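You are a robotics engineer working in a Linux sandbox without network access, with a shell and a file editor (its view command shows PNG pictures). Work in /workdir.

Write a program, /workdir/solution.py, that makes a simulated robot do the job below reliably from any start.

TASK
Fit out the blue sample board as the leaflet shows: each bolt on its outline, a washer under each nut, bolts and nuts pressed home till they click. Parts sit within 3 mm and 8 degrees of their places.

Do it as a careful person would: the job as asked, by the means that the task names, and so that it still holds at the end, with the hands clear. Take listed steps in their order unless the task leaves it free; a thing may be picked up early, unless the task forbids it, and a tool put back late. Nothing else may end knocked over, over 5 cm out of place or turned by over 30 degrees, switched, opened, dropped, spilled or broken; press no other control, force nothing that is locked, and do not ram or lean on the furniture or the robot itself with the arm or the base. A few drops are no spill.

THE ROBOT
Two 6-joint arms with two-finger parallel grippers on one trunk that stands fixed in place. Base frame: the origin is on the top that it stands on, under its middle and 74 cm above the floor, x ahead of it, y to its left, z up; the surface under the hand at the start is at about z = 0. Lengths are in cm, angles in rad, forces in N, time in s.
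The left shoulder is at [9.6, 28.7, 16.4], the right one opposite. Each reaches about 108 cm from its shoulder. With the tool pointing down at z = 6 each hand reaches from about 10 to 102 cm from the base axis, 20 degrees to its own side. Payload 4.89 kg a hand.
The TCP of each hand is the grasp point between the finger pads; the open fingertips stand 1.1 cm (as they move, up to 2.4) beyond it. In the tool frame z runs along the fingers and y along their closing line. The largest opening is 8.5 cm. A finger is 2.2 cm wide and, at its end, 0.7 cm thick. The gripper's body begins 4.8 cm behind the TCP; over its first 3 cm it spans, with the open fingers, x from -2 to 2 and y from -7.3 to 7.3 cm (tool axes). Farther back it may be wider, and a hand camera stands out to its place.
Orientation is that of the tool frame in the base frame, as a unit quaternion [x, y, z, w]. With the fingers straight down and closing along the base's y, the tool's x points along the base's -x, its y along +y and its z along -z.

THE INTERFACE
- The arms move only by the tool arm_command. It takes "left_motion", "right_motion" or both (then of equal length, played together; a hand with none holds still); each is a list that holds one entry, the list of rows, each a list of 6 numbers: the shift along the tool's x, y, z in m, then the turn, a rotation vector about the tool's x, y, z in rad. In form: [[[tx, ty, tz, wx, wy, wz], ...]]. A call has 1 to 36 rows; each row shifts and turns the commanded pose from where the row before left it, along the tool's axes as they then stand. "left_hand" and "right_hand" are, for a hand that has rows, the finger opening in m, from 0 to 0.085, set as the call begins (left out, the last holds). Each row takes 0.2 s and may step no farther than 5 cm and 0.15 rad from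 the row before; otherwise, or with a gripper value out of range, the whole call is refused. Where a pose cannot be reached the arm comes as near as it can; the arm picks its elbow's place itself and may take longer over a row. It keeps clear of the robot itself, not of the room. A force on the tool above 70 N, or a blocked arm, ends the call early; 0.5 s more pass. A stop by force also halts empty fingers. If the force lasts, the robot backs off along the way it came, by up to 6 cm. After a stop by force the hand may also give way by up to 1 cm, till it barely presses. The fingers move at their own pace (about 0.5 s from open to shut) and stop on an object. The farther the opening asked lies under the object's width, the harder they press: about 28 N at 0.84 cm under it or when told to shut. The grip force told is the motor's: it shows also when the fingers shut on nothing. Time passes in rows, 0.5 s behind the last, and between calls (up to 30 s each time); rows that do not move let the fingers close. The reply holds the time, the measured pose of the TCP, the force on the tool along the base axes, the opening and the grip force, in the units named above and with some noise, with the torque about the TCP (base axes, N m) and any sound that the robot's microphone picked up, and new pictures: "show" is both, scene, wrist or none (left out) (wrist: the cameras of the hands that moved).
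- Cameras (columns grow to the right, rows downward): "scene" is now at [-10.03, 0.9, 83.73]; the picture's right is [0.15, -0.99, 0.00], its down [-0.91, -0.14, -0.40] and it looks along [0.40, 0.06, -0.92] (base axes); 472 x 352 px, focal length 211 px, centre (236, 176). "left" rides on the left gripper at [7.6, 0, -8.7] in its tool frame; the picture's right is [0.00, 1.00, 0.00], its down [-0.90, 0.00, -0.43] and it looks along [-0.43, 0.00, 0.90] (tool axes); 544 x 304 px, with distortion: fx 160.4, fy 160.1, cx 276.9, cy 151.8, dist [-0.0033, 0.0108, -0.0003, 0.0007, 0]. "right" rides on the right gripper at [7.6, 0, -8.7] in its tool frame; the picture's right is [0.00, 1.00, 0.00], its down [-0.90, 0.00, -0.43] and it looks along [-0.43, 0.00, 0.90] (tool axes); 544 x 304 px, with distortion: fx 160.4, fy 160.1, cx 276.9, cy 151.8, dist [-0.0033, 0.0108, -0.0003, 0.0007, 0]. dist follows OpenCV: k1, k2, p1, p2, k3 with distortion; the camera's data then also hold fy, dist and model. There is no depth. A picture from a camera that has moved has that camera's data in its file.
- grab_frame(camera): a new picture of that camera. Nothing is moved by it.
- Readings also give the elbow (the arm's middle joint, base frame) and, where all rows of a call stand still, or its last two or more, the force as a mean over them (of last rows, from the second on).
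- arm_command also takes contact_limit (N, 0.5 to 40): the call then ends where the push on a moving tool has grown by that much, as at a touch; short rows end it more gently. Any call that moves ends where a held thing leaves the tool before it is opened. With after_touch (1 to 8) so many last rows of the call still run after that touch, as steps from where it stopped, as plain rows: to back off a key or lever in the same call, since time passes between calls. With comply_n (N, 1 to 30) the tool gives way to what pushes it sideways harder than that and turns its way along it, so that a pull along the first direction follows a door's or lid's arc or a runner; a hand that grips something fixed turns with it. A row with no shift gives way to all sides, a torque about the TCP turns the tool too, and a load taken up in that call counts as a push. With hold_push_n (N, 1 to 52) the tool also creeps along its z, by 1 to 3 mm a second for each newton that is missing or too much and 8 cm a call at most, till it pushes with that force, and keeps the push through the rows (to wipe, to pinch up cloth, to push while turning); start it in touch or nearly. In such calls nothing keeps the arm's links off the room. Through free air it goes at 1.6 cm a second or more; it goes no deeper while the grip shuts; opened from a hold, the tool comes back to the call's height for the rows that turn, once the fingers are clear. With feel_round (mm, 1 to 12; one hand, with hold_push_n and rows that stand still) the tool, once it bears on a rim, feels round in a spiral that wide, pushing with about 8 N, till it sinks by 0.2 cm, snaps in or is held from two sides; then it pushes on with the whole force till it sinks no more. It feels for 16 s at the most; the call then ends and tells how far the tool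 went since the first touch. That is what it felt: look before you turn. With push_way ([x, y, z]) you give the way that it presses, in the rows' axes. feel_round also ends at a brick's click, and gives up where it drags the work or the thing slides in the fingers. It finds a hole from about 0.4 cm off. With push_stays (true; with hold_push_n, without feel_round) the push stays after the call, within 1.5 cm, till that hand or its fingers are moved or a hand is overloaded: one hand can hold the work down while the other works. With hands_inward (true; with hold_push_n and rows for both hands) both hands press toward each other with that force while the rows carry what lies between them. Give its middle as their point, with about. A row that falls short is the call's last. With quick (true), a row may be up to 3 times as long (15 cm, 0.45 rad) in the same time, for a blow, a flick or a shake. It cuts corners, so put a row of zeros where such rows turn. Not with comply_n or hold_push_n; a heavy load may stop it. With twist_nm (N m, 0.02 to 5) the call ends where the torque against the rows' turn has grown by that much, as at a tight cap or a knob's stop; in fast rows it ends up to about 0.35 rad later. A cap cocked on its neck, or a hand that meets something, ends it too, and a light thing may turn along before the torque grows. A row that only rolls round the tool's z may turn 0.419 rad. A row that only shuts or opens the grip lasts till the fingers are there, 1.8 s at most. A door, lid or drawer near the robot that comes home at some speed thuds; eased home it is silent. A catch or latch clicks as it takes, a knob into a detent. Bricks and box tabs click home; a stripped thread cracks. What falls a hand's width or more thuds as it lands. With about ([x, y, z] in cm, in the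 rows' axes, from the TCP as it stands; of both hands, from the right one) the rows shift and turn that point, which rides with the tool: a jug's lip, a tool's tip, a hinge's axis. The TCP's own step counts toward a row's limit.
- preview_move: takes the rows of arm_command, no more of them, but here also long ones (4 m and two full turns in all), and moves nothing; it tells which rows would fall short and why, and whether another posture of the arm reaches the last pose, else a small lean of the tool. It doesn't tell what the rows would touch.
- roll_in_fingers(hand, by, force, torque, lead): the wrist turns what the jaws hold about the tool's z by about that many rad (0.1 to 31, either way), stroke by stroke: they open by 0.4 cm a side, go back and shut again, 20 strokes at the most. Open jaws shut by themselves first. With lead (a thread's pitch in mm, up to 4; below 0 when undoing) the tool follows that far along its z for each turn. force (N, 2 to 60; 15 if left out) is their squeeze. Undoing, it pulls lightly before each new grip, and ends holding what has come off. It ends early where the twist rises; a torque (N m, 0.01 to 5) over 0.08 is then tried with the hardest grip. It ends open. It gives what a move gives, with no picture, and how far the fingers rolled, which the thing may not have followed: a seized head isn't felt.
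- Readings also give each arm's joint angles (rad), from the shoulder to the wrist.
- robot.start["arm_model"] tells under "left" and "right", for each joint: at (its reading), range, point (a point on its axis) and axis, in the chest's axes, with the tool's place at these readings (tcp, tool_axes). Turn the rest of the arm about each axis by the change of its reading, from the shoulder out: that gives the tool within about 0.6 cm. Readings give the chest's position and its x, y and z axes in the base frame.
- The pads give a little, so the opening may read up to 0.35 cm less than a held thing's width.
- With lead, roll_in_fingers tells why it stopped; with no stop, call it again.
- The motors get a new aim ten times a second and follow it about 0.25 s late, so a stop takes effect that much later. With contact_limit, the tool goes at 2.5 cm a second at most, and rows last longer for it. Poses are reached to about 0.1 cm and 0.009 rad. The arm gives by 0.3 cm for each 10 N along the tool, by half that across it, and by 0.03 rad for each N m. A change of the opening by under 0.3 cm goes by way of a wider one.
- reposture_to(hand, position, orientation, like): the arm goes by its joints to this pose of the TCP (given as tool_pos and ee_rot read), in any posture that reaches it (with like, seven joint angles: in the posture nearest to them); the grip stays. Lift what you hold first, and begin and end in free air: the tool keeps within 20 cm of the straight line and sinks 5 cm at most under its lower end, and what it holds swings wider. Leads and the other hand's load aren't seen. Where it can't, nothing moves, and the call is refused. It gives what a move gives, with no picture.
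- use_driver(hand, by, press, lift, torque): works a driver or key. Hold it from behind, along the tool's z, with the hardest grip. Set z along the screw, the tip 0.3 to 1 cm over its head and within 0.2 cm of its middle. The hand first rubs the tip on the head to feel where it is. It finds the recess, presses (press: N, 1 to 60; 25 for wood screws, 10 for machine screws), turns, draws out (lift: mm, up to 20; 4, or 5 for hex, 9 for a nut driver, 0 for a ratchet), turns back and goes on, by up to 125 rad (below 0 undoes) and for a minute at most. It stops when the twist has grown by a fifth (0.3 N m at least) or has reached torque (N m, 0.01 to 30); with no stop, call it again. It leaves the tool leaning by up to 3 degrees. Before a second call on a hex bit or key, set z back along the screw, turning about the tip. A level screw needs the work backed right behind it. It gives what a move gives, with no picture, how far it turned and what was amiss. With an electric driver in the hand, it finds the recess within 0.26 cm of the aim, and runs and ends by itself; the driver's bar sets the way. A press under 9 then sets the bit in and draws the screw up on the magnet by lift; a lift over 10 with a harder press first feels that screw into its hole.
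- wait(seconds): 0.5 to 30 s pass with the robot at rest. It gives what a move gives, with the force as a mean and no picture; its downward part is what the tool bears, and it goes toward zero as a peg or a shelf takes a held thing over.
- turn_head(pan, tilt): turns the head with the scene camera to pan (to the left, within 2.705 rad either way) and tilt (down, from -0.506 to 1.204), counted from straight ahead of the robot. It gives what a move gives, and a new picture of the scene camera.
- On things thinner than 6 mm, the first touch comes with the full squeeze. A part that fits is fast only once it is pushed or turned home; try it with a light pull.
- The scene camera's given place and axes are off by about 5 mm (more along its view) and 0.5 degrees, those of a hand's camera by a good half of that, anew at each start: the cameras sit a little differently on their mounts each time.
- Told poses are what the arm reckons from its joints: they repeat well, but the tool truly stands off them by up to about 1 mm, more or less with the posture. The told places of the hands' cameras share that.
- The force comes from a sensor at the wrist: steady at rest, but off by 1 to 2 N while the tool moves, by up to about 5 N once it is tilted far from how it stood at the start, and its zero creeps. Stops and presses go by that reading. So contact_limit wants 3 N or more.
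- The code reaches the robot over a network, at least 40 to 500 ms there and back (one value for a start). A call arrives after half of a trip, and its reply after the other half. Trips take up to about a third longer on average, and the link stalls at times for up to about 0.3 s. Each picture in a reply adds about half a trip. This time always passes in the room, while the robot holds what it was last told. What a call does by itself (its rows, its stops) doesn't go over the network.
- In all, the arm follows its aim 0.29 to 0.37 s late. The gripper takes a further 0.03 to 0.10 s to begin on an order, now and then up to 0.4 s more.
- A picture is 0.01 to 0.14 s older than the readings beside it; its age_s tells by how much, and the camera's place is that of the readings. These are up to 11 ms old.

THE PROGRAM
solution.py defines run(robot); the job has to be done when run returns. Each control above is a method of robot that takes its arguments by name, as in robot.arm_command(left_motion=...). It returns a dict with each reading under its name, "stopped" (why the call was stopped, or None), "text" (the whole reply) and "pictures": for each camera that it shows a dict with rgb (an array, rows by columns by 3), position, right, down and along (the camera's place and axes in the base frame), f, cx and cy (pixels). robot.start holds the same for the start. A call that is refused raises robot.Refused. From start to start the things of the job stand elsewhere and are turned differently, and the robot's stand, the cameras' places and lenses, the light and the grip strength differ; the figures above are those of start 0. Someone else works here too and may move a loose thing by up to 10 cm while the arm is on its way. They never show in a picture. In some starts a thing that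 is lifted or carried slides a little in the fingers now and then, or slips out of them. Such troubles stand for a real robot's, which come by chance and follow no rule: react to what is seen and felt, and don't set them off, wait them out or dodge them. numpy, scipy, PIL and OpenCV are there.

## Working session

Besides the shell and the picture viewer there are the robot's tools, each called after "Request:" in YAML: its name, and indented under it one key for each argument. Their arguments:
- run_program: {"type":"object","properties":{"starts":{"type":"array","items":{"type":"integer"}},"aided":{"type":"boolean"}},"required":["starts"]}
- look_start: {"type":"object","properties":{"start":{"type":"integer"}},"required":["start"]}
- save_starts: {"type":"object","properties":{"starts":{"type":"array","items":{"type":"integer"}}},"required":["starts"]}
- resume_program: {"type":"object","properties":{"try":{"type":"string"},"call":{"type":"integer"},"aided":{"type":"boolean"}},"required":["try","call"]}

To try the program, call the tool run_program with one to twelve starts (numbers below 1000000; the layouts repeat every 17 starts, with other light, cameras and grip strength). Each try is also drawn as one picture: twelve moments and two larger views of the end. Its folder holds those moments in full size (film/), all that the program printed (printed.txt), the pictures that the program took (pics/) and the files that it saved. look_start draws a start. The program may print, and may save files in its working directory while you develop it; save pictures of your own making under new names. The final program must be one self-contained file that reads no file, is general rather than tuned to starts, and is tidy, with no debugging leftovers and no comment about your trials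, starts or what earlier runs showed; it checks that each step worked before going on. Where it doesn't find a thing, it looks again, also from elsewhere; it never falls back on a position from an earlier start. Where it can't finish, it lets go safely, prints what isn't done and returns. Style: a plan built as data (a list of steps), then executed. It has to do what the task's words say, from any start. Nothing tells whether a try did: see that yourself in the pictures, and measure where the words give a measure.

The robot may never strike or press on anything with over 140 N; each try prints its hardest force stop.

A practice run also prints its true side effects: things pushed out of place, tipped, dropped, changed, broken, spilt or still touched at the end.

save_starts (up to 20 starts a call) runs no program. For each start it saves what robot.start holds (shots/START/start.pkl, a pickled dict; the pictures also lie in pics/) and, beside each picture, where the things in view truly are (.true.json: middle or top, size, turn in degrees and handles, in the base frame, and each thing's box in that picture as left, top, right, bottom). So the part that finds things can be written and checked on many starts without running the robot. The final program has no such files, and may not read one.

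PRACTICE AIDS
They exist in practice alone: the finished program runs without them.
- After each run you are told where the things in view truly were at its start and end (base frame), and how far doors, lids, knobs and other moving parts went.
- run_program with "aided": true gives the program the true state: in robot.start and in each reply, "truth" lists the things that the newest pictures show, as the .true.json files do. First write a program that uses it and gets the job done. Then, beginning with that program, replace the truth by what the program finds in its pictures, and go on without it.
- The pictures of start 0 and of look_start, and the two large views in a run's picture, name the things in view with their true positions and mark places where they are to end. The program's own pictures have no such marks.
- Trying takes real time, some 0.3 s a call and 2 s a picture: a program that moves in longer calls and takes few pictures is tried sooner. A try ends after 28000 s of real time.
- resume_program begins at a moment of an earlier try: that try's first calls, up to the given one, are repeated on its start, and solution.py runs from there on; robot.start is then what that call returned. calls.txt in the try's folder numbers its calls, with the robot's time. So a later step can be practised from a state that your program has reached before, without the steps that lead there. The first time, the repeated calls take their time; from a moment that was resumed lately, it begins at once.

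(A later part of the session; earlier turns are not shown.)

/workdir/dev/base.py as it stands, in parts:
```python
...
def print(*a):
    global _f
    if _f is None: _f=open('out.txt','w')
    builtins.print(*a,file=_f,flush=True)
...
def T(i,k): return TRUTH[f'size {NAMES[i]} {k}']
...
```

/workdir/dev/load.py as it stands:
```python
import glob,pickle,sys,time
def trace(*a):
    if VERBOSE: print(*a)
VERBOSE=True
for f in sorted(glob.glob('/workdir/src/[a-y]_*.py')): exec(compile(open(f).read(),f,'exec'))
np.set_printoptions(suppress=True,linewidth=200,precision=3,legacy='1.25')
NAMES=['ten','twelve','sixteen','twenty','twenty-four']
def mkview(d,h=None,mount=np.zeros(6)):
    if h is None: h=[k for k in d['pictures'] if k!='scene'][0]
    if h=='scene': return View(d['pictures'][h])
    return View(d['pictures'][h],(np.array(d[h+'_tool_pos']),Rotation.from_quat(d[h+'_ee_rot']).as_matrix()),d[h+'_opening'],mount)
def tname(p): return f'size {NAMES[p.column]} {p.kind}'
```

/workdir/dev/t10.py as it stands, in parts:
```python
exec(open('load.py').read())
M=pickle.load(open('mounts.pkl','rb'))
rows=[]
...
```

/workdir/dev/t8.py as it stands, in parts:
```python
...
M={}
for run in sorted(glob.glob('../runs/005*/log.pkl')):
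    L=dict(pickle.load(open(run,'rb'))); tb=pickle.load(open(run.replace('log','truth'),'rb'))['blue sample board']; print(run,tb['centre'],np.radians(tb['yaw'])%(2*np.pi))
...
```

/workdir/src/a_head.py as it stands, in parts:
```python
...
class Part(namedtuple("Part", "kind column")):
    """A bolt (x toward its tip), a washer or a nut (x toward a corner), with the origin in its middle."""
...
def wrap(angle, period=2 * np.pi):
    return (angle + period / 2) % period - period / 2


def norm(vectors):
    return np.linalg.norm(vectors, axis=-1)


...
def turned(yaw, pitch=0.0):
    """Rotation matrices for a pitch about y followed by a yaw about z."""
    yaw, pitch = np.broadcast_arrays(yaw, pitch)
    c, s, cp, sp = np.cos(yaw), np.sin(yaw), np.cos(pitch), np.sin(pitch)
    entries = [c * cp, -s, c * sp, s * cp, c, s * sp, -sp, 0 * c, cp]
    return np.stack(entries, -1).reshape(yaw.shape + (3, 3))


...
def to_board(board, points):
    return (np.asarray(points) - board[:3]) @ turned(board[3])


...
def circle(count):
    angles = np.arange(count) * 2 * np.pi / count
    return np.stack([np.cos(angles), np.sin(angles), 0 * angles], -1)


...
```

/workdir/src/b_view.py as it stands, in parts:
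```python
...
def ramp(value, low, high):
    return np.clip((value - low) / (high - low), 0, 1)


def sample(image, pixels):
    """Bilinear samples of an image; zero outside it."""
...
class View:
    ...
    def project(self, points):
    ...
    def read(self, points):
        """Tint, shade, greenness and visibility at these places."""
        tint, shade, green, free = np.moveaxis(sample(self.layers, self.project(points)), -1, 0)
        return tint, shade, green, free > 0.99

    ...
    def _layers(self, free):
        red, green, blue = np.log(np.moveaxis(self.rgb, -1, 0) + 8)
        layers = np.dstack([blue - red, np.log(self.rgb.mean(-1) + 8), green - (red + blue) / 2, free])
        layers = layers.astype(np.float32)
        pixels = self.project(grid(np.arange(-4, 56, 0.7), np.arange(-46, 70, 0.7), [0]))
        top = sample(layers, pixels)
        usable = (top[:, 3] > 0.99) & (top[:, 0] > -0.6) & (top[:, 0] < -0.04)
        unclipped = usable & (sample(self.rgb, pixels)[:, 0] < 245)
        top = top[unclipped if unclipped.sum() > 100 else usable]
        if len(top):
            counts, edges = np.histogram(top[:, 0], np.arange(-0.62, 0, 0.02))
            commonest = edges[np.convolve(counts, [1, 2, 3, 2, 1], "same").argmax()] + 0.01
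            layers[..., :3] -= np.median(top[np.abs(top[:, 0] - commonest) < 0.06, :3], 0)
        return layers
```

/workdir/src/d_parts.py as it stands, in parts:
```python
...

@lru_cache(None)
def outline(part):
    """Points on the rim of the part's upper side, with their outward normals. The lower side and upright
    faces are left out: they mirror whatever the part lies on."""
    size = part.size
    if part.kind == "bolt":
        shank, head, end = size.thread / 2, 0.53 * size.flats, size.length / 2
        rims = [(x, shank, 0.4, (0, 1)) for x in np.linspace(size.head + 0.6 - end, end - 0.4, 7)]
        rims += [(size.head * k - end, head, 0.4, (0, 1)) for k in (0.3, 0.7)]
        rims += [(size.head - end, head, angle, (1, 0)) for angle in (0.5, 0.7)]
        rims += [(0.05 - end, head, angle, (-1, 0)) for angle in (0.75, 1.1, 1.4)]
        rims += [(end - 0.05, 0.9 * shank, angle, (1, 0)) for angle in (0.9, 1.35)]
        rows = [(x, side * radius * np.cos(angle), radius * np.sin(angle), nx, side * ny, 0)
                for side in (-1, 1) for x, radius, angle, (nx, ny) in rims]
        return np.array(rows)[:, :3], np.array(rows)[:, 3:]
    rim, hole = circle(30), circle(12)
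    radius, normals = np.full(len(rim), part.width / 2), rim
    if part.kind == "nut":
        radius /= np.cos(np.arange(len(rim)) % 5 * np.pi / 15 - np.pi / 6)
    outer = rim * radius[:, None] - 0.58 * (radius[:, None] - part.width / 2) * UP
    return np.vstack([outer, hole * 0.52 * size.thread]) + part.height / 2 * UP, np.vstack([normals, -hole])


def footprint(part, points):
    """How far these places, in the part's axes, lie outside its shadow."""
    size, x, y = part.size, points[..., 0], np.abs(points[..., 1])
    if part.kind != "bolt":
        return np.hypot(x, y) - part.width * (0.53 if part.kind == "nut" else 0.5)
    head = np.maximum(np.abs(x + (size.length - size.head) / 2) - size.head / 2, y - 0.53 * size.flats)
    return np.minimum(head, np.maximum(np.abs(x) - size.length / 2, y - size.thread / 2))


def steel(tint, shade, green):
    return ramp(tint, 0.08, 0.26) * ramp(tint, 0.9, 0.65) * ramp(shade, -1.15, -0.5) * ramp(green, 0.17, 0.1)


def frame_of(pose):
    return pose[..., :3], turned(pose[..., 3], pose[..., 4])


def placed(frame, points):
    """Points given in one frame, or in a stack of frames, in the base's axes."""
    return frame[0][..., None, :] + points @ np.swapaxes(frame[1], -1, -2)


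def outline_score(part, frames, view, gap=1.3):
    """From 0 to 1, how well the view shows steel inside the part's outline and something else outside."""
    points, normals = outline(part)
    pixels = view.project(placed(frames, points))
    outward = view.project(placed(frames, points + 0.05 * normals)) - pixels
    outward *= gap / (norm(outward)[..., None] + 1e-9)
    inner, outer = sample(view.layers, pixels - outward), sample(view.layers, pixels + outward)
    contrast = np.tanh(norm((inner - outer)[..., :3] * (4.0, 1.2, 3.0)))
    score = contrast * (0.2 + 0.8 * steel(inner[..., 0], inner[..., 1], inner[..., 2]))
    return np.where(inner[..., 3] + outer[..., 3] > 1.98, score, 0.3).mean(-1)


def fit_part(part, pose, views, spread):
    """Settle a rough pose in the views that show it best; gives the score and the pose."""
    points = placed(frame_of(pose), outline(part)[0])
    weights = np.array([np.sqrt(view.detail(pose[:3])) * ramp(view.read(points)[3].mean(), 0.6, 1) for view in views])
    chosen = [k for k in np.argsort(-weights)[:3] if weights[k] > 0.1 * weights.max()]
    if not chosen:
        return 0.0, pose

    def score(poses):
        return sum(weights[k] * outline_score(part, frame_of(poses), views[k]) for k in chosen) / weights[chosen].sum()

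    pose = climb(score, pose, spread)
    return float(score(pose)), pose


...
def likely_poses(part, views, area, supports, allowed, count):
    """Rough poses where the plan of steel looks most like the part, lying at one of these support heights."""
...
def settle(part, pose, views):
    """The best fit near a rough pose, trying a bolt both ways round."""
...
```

View /workdir/v/a.png

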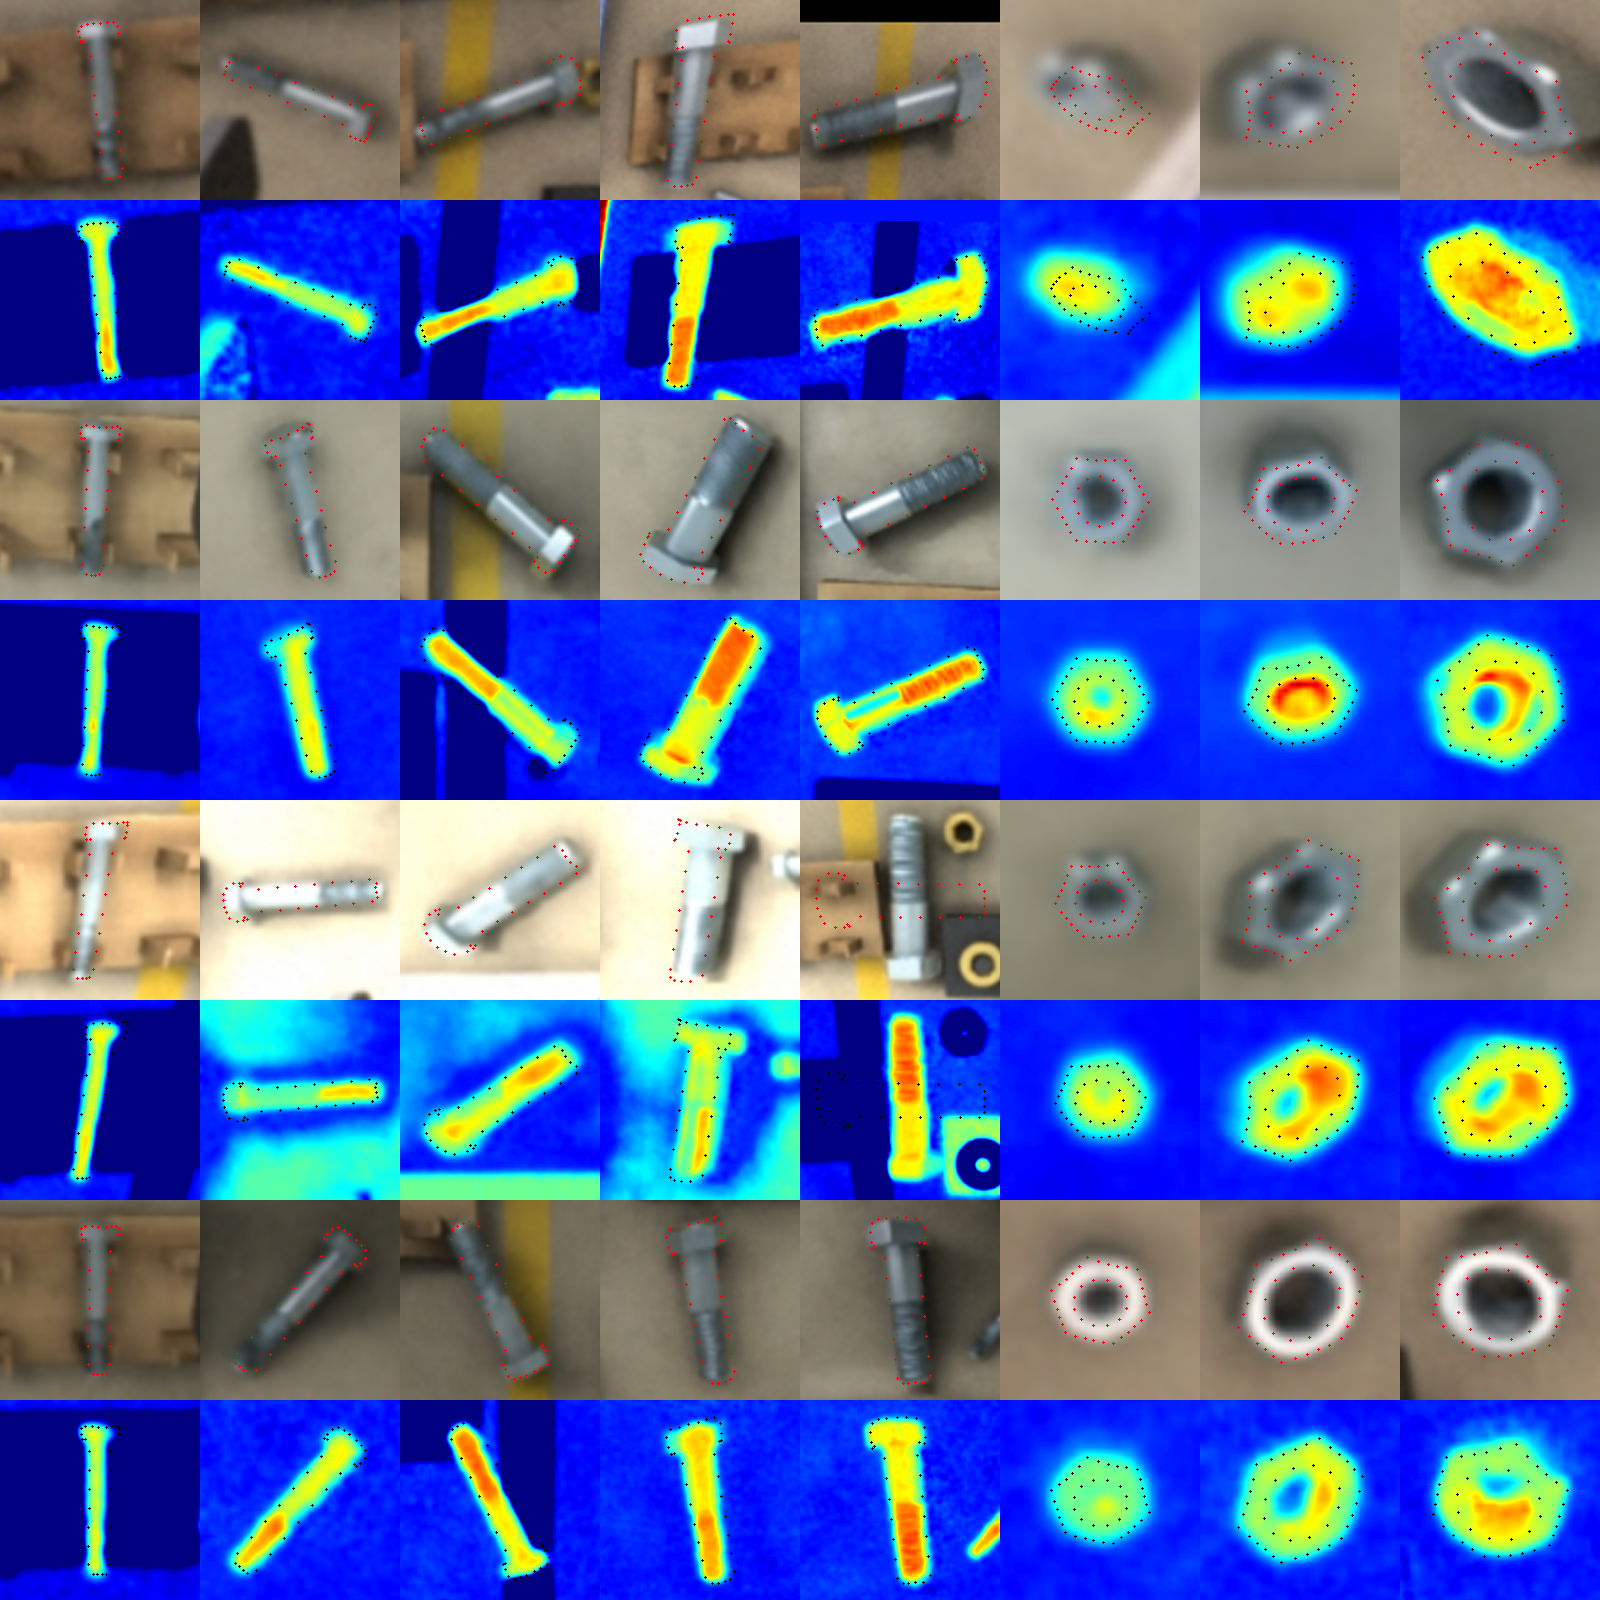

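```bash
cd /workdir && python3 - <<'E'
p='src/d_parts.py'; s=open(p).read()
a=s.index('@lru_cache(None)\ndef outline'); b=s.index('def footprint')
s=s[:a]+'''@lru_cache(None)
def outline(part):
    """Points on the rim of the part's upper side, their outward normals, and their weights in each stretch of
    the rim. The lower side and upright faces are left out: they mirror whatever the part lies on."""
    size = part.size
    if part.kind == "bolt":
        shank, head, end = size.thread / 2, size.flats / 2, size.length / 2
        rows = []
        for side in (-1, 1):
            rims = [(x, shank, 0.35, 0, side > 0) for x in np.linspace(size.head + 0.6 - end, end - 0.4, 7)]
            rims += [(size.head * k - end, head, 0.5, 0, 2) for k in (0.3, 0.7)]
            rims += [(-end, head, angle, -1, 3) for angle in (0.9, 1.15, 1.4)]
            rims += [(end - 0.03, 0.9 * shank, angle, 1, 4) for angle in (1.0, 1.4)]
            rows += [(x, side * radius * np.cos(angle), radius * np.sin(angle), axial, side * (axial == 0), 0, stretch)
                     for x, radius, angle, axial, stretch in rims]
        points, normals, stretch = np.split(np.array(rows), [3, 6], 1)
    else:
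        rim, hole = circle(30), circle(12)
        radius = np.full((len(rim), 1), part.width / 2)
        if part.kind == "nut":
            radius[:, 0] /= np.cos(np.arange(len(rim)) % 5 * np.pi / 15 - np.pi / 6)
        chamfered = rim * radius - 0.58 * (radius - part.width / 2) * UP
        points = np.vstack([chamfered, hole * 0.5 * size.thread]) + part.height / 2 * UP
        normals, stretch = np.vstack([rim, -hole]), np.minimum(np.arange(42) // 10, 3)[:, None]
    member = stretch == np.unique(stretch)
    return points, normals, member / member.sum(0)


'''+s[b:]
s=s.replace('ramp(tint, 0.08, 0.26)','ramp(tint, 0.04, 0.32)')
a=s.index('def outline_score'); b=s.index('def fit_part')
s=s[:a]+'''def outline_score(part, frames, view, gap=1.4):
    """For each stretch of the outline, from 0 to 1, how well the view shows steel inside it and none outside."""
    points, normals, stretches = outline(part)
    pixels = view.project(placed(frames, points))
    outward = view.project(placed(frames, points + 0.05 * normals)) - pixels
    outward *= gap / (norm(outward)[..., None] + 1e-9)
    inner, outer = (np.moveaxis(sample(view.layers, pixels + side * outward), -1, 0) for side in (-1, 1))
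    alike = 1.0 if part.kind == "bolt" else np.exp(np.minimum(outer[1] - inner[1], 0) / 0.5)
    score = steel(*inner[:3]) * (1 - steel(*outer[:3]) * alike)
    return np.where(inner[3] + outer[3] > 1.98, score, 0.3) @ stretches


'''+s[b:]
s=s.replace('''        return sum(weights[k] * outline_score(part, frame_of(poses), views[k]) for k in chosen) / weights[chosen].sum()
''','''        stretches = sum(weights[k] * outline_score(part, frame_of(poses), views[k]) for k in chosen)
        return np.exp(np.log(stretches / weights[chosen].sum() + 0.05).mean(-1))
''')
open(p,'w').write(s)
p='src/b_view.py'; s=open(p).read()
a=s.index('        usable = (top')
s=s[:a]+'''        clipped = sample(self.rgb, pixels)[:, 0] > 245
        glaring = (clipped * top[:, 3]).sum() > 0.1 * top[:, 3].sum()
        usable = (top[:, 3] > 0.99) & (top[:, 0] > -0.6) & (top[:, 0] < -0.04)
        top = top[usable & ~clipped if (usable & ~clipped).sum() > 100 else usable]
        if len(top):
            counts, edges = np.histogram(top[:, 0], np.arange(-0.62, 0, 0.02))
            commonest = edges[np.convolve(counts, [1, 2, 3, 2, 1], "same").argmax()] + 0.01
            layers[..., :3] -= np.median(top[np.abs(top[:, 0] - commonest) < 0.06, :3], 0)
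        if glaring:
            layers[..., 0] *= 1 - ramp(self.rgb[..., 0], 240, 251) * (1 - 0.6 * ramp(blue - red, -0.03, 0))
        return layers


'''
open(p,'w').write(s)
E
cd dev && cat > t9.py <<'E'
exec(open('load.py').read())
M=pickle.load(open('mounts.pkl','rb'))
SUP={'bolt':(0,1.7),'washer':(2.6,),'nut':(0,)}
E={k:[] for k in SUP}
for run in sorted(glob.glob('../runs/005*/log.pkl'))[int(sys.argv[1]):int(sys.argv[2])]:
    L=dict(pickle.load(open(run,'rb'))); T=pickle.load(open(run.replace('log','truth'),'rb')); print(run); t0=time.time()
    V=[mkview(d,None,M[run,t[0]][0]) for t,d in L.items() if t[1]=='s' or t[1:] in ('c0','c2')]
    board=M[run,'r'][1]; gone=[]
    ok=lambda p:(np.abs(to_board(board,p[:3])[:2])-BOARD_HALF).max()>0 and min(norm(p[:2]-(6,42)),norm(p[:2]-(6,-42)))>7.5 and norm(p[:2])>4.5 and all(footprint(g,(p[:3]-q[:3])@turned(q[3]))>.5 for g,q in gone)
    for kind in SUP:
      line=''
      for c in range(5)[::-1]:
        p=Part(kind,c); t=T.get(tname(p))
        if t is None: print(p,'no truth'); continue
        C=likely_poses(p,V,((-3,62),(-54,68)),SUP[kind],ok,6)
        F=[settle(p,q,V) for q in C]
        good=[k for k,f in enumerate(F) if norm(f[1][:2]-t['centre'][:2])<1.5]
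        bad=max([f for k,f in enumerate(F) if k not in good],key=lambda f:f[0],default=(0,0))
        if not good: print('  ',p,'MISSED',t['centre'],bad); continue
        s,q=max([F[k] for k in good],key=lambda f:f[0]); gone.append((p,q))
        dy=np.degrees(wrap(q[3]-np.radians(t['yaw']+90),{'bolt':2*np.pi,'nut':np.pi/3,'washer':1e-9}[kind]))
        E[kind].append([*(q[:3]-t['centre']),dy])
        line+=f' | r{good[0]} {s:.2f}/{bad[0]:.2f}'+(f' !!{np.round(bad[1][:3],1)}' if bad[0]>s-.03 else '')+(f' yaw{dy:.0f}' if abs(dy)>8 else '')
      print('  ',kind,line)
for k,e in E.items(): print(k,np.median(e,0),np.std(e,0),np.abs(e).max(0))
E
python3 t9.py 0 4 > a.txt & cd /workdir/dev; python3 t9.py 4 8 >b.txt; wait; cat a.txt b.txt
```

```text
../runs/005_start18/log.pkl
   bolt  | r0 0.55/0.48 | r0 0.53/0.46 | r0 0.69/0.44 | r0 0.61/0.57 | r0 0.71/0.37
   washer  | r0 0.89/0.61 | r0 0.88/0.66 | r1 0.93/0.68 | r0 0.89/0.92 !![ 42.2 -24.    2.5] | r0 0.93/0.53
   nut  | r0 0.59/0.33 | r0 0.61/0.32 | r0 0.61/0.35 | r0 0.63/0.36 | r0 0.48/0.35
../runs/005_start19/log.pkl
   bolt  | r0 0.58/0.47 | r0 0.60/0.47 | r0 0.53/0.40 | r0 0.68/0.41 | r0 0.64/0.51
   washer  | r1 0.86/0.56 | r0 0.87/0.67 | r1 0.89/0.69 | r2 0.90/0.82 | r3 0.85/0.73
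   nut  | r0 0.71/0.39 | r0 0.74/0.37 | r0 0.71/0.38 yaw-25 | r0 0.70/0.53 yaw15 | r0 0.68/0.42 yaw25
../runs/005_start21/log.pkl
   bolt  | r0 0.70/0.32 yaw92 | r0 0.43/0.47 !![46.4  9.1  0.9] | r0 0.59/0.63 !![45.8 10.1  2.6] | r0 0.57/0.39 | r0 0.68/0.47
   washer  | r0 1.01/0.55 | r0 0.98/0.66 | r0 0.98/0.65 | r0 1.01/0.97 | r0 0.99/0.48
   nut  | r0 0.68/0.39 | r0 0.75/0.37 | r0 0.70/0.41 | r0 0.73/0.57 | r0 0.72/0.45
../runs/005_start22/log.pkl
   bolt  | r0 0.62/0.40 | r0 0.55/0.36 | r0 0.58/0.37 | r0 0.69/0.46 | r0 0.72/0.49
   washer  | r0 0.92/0.55 | r2 0.87/0.63 | r1 0.92/0.62 | r1 0.91/0.83 | r0 0.90/0.62
   nut  | r0 0.73/0.34 | r0 0.71/0.37 | r0 0.68/0.38 | r0 0.65/0.47 | r0 0.57/0.36
bolt [ 0.022 -0.033 -0.212 -0.71 ] [ 0.072  0.092  0.106 20.128] [ 0.16   0.188  0.533 91.951]
washer [-0.019 -0.039 -0.096  0.   ] [0.051 0.086 0.06  0.   ] [0.13  0.161 0.207 0.   ]
nut [-0.049 -0.007  0.     1.422] [0.122 0.125 0.024 9.047] [ 0.352  0.373  0.05  25.146]
../runs/005_start23/log.pkl
   bolt  | r0 0.59/0.25 | r0 0.60/0.44 | r0 0.69/0.46 | r0 0.70/0.49 | r0 0.74/0.43
   washer  | r0 1.02/0.49 | r0 0.98/0.54 | r1 1.02/0.76 | r0 1.00/0.91 | r0 1.02/0.62
   nut  | r0 0.74/0.34 | r0 0.84/0.38 | r0 0.93/0.39 | r0 0.81/0.50 | r0 0.71/0.38
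../runs/005_start28/log.pkl
   bolt  | r0 0.61/0.32 | r0 0.60/0.42 | r0 0.68/0.40 | r0 0.74/0.47 | r0 0.73/0.36
   washer  | r0 0.94/0.51 | r0 0.96/0.75 | r1 0.95/0.66 | r0 0.96/0.76 | r0 0.94/0.51
   nut  | r0 0.74/0.36 | r0 0.72/0.32 | r0 0.49/0.36 yaw10 | r0 0.76/0.50 | r0 0.76/0.37
../runs/005_start32/log.pkl
   bolt  | r0 0.66/0.39 | r0 0.63/0.44 | r0 0.66/0.44 yaw180 | r0 0.63/0.52 | r0 0.75/0.40
   washer  | r0 1.00/0.44 | r0 0.89/0.53 | r1 0.99/0.61 | r0 0.97/0.85 | r0 0.99/0.43
   nut  | r0 0.60/0.32 | r0 0.65/0.35 | r0 0.74/0.38 | r0 0.76/0.55 | r0 0.72/0.35
../runs/005_start33/log.pkl
   bolt  | r0 0.60/0.30 | r0 0.66/0.31 | r0 0.70/0.41 | r0 0.75/0.42 | r0 0.74/0.37
   washer  | r0 0.98/0.54 | r1 0.95/0.64 | r0 0.95/0.61 | r0 0.97/0.91 | r0 0.96/0.62
   nut  | r0 0.74/0.35 | r0 0.74/0.34 | r0 0.79/0.38 | r0 0.75/0.49 | r0 0.62/0.34 yaw-13
bolt [ 0.    -0.081 -0.213  0.168] [ 0.075  0.099  0.171 39.339] [  0.17    0.417   0.559 179.77 ]
washer [-0.016  0.    -0.124 -0.   ] [0.045 0.053 0.082 0.   ] [0.114 0.122 0.322 0.   ]
nut [-0.005 -0.044  0.    -0.405] [0.081 0.064 0.024 4.152] [ 0.189  0.217  0.05  12.756]
```

```bash
cd /workdir && grep -E "leaflet|blue" v/truth.txt | cut -c1-80 | paste - - | awk '{print $4,$5,$10,"|",$15,$16,$21}'; cd dev; cat > t11.py <<'E'
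exec(open('load.py').read())
a=[];b=[]
for s in (18,21,33):
    L=dict(pickle.load(open(f'../runs/005_start{s}/log.pkl','rb'))); v=mkview(L['parked'],'scene')
    a.append(L['parked']['pictures']['scene']['rgb'][...,::-1]); b.append(cv2.applyColorMap(np.clip((v.layers[...,0]+.1)/.7*255,0,255).astype(np.uint8),cv2.COLORMAP_JET))
cv2.imwrite('../v/a.png',np.vstack([np.hstack(a),np.hstack(b)]))
print({k:(v if k not in('pictures','truth') else '..') for k,v in L['ls0'].items()})
E
python3 t11.py; grep -h -i "fall short\|preview" ../runs/00[2-4]*/printed.txt | cut -c1-700 | head -6
```

```text
[28.5, 8.0, -90.0 | [56.7, 8.7, -90.0
[33.5, 12.7, -93.0 | [61.4, 13.0, -90.0
[20.8, 3.8, 94.0 | [56.4, 3.0, -90.0
[33.5, 3.0, -90.0 | [61.4, 3.0, -90.0
[22.4, -10.8, -80.0 | sample board 20.0,
13.3] [42.0, [0.0, | [38.6, 13.6, -88.0
13.3] [42.0, [0.0, | [36.9, 8.1, -95.0
13.3] [42.0, [0.0, | [31.9, 2.5, -91.0
13.3] [42.0, [0.0, | [33.5, 3.0, -90.0
13.3] [42.0, [0.0, | [24.9, 3.1, -3.0
13.3] [42.0, [0.0, | [21.2, 2.7, 81.0
13.3] [42.0, [0.0, | [20.1, 7.7, -90.0
13.3] [42.0, [0.0, | [32.4, 3.2, -89.0
13.3] [42.0, [0.0, | [28.3, -1.3, -92.0
13.3] [42.0, [0.0, | [33.5, 13.0, -90.0
13.3] [42.0, [0.0, | [30.1, 2.1, -89.0
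13.3] [42.0, [0.0, |   
{'stopped': None, 'text': "time: 25.0\nleft_tool_pos: [41.96, 49.91, 16.01]\nleft_ee_rot: [0.0, 0.995, -0.001, -0.098]\nleft_force: [0.3, 0.2, -0.4]\nleft_wrist_torque: [-0.04, 0.06, -0.01]\nleft_opening: 8.53\nleft_grasp_force: 0.1\nleft_joint angles: [-0.522, -0.14, 0.0, 2.161, 1.848, 1.667, -0.513]\nleft_elbow: [1.19, 38.4, 58.51]\nright_tool_pos: [-3.19, -77.22, 36.06]\nright_ee_rot: [0.891, 0.454, -0.001, 0.0]\nright_force: [0.1, 0.6, -0.2]\nright_wrist_torque: [-0.08, 0.0, 0.0]\nright_opening: 8.53\nright_grasp_force: 0.1\nright_joint angles: [-2.203, -0.365, 0.0, 1.829, 1.468, 1.573, -0.002]\nright_elbow: [15.51, -30.19, 56.1]\nleft joints allow a turn about the tool's z of: [2.443, -3.491]\nchest position: [0.0, 0.02, 16.41]\nchest axes: [[1.0, 0.0, 0.0], [0.0, 1.0, 0.0], [0.0, 0.0, 1.0]]\nhead pan, tilt: [0.038, 1.14]", 'time': 25.0, 'left_tool_pos': [41.96, 49.91, 16.01], 'left_ee_rot': [0.0, 0.995, -0.001, -0.098], 'left_force': [0.3, 0.2, -0.4], 'left_wrist_torque': [-0.04, 0.06, -0.01], 'left_opening': 8.53, 'left_grasp_force': 0.1, 'left_joint angles': [-0.522, -0.14, 0.0, 2.161, 1.848, 1.667, -0.513], 'left_elbow': [1.19, 38.4, 58.51], 'right_tool_pos': [-3.19, -77.22, 36.06], 'right_ee_rot': [0.891, 0.454, -0.001, 0.0], 'right_force': [0.1, 0.6, -0.2], 'right_wrist_torque': [-0.08, 0.0, 0.0], 'right_opening': 8.53, 'right_grasp_force': 0.1, 'right_joint angles': [-2.203, -0.365, 0.0, 1.829, 1.468, 1.573, -0.002], 'right_elbow': [15.51, -30.19, 56.1], "left joints allow a turn about the tool's z of": [2.443, -3.491], 'chest position': [0.0, 0.02, 16.41], 'chest axes': [[1.0, 0.0, 0.0], [0.0, 1.0, 0.0], [0.0, 0.0, 1.0]], 'head pan, tilt': [0.038, 1.14], 'truth': '..', 'pictures': '..'}
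{'stopped': None, 'text': "left hand would fall short: row 1, 2 (row 1: the arm would meet the robot's body; short by 4.7 cm and 0.07 rad; no clear posture reaches the last pose from here; it does with the tool turned by [0.244, -0.087, 0.0] rad about the base axes)", 'left hand would fall short': "row 1, 2 (row 1: the arm would meet the robot's body; short by 4.7 cm and 0.07 rad; no clear posture reaches the last pose from here; it does with the tool turned by [0.244, -0.087, 0.0] rad about the base axes)", 'truth': [{'name': 'blue sample board', 'centre': [20.8, 3.8, 2.7], 'size': [33.0, 20.0, 5.3], 'yaw': 94.0, 'tilt': 0, 'foot_top_z': [0.0, 5.4]}, {'name': 'size twenty washer', 'centre':
{'stopped': None, 'text': 'left hand would fall short: row 1, 2 (row 1: joint 6 at its end (1 is at the shoulder); short by 3.1 cm and 0.07 rad; no clear posture reaches the last pose from here)', 'left hand would fall short': 'row 1, 2 (row 1: joint 6 at its end (1 is at the shoulder); short by 3.1 cm and 0.07 rad; no clear posture reaches the last pose from here)', 'truth': [{'name': 'blue sample board', 'centre': [20.8, 3.8, 2.7], 'size': [33.0, 20.0, 5.3], 'yaw': 94.0, 'tilt': 0, 'foot_top_z': [0.0, 5.4]}, {'name': 'size twenty washer', 'centre': [34.0, -19.9, 2.8], 'size': [3.7, 3.7, 0.3], 'yaw': -83.0, 'tilt': 0, 'foot_top_z': [2.6, 2.9]}, {'name': 'size twenty-four washer', 'centre': 
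```

View /workdir/v/a.png

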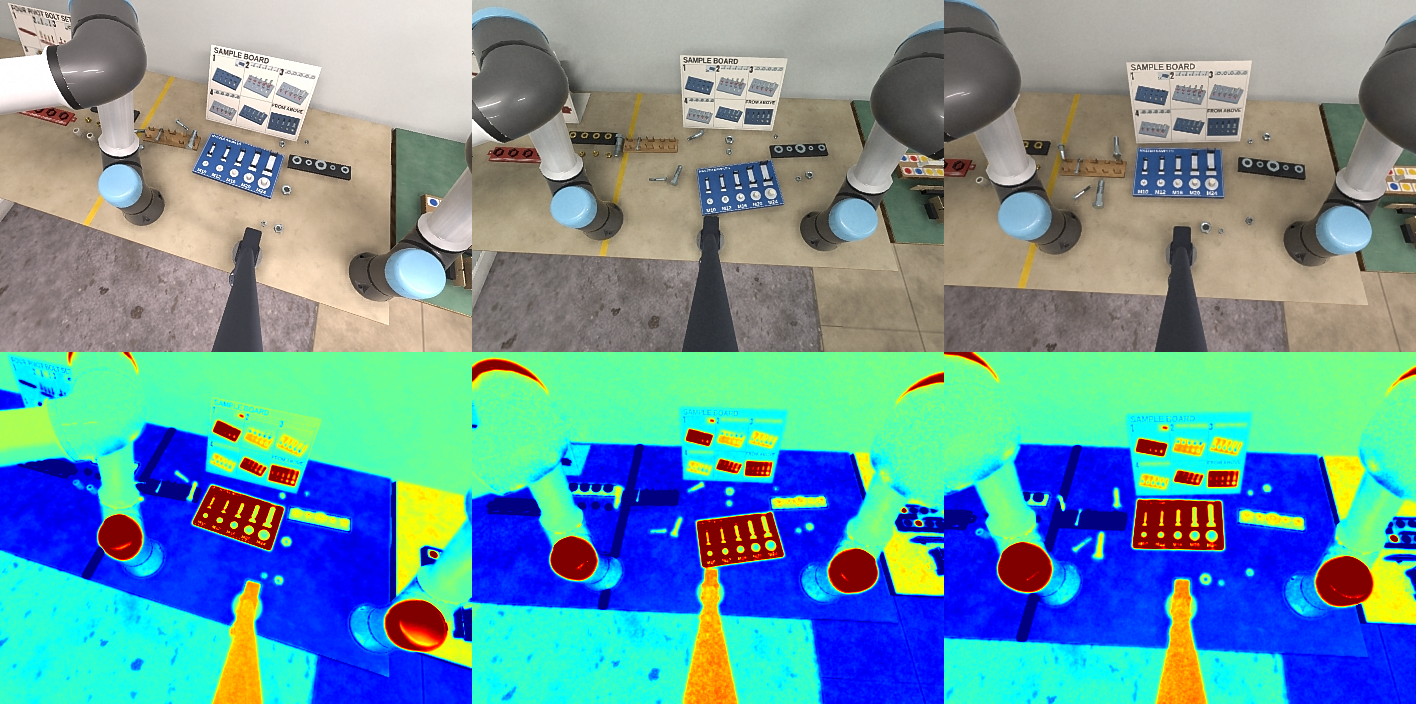

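```bash
cd /workdir && df -h . | tail -1; du -sh runs; ls runs/006_start3; ls runs/006_start3/pics | head -20; ls runs/006_start3/pics | wc -l; du -sh runs/006_start3/pics; head -8 runs/006_start3/calls.txt | cut -c1-200; python3 -c "
import pickle
L=pickle.load(open('runs/006_start3/log.pkl','rb')); print(len(L)); d=L[5][1]
print({k:v for k,v in d['pictures']['left'].items() if k!='rgb'})
"; grep -h "stopped" runs/006_start3/out.txt | sed 's/.*\[\(.stopped\|.the right\)/\1/' | cut -c1-420 | sed -n '1p;12p;13p'; grep leaflet v/truth.txt | awk '{printf "%s%s%s  ", $2,$3,$8}'
```

```text
/dev/vda        252G  1.6G   80G   2% /
215M	runs
calls.txt
film
film.png
log.pkl
out.txt
pics
printed.txt
solution.py
truth.pkl
000_left.json
000_left.png
000_right.json
000_right.png
000_scene.json
000_scene.png
002_left.json
002_left.png
002_scene.json
002_scene.png
004_right.json
004_right.png
004_scene.json
004_scene.png
059_left.json
059_left.png
061_left.json
061_left.png
063_left.json
063_left.png
100
12M	runs/006_start3/pics
1 1.3 s arm_command
2 4.5 s arm_command
3 6.0 s arm_command
4 8.9 s arm_command
5 12.3 s arm_command
6 13.6 s arm_command
7 17.8 s arm_command
8 19.2 s arm_command
45
{'position': array([38.44, 30.36, 20.63]), 'right': array([-0.0341,  0.9994,  0.0033]), 'down': array([0.9011, 0.0293, 0.4326]), 'along': array([ 0.4323,  0.0177, -0.9016]), 'f': 160.4, 'cx': 276.9, 'cy': 151.8, 'fy': 160.1, 'dist': array([-0.0033,  0.0108, -0.0003,  0.0007,  0.    ]), 'model': 'radial', 'age_s': 0.11}
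"stopped in row 14 (left hand): the force on the tool changed by as much as was asked; the commanded pose now lies on the row's line, as far along as the tool got"]
'the right tool went since the first touch: [-0.14, -0.32, -0.92]', 'stopped in row 3 (right hand): it sank and bears again, or is held from two sides; the commanded pose is now the measured one']
"stopped in row 21 (right hand): the force on the tool changed by as much as was asked; the commanded pose now lies on the row's line, as far along as the tool got"]
[56.7,8.7,-90.0  [61.4,13.0,-90.0  [56.4,3.0,-90.0  [61.4,3.0,-90.0  [60.1,0.4,-94.0  [61.4,13.0,-90.0  [60.5,7.9,-90.0  [59.9,-1.2,-92.0  [61.4,3.0,-90.0  [58.4,-8.1,-92.0  [61.4,3.0,-90.0  [54.7,-1.4,-94.0  [61.4,3.0,-90.0  [56.4,-2.0,-90.0  [57.2,17.5,-89.0  [53.6,-0.5,-86.0  
```

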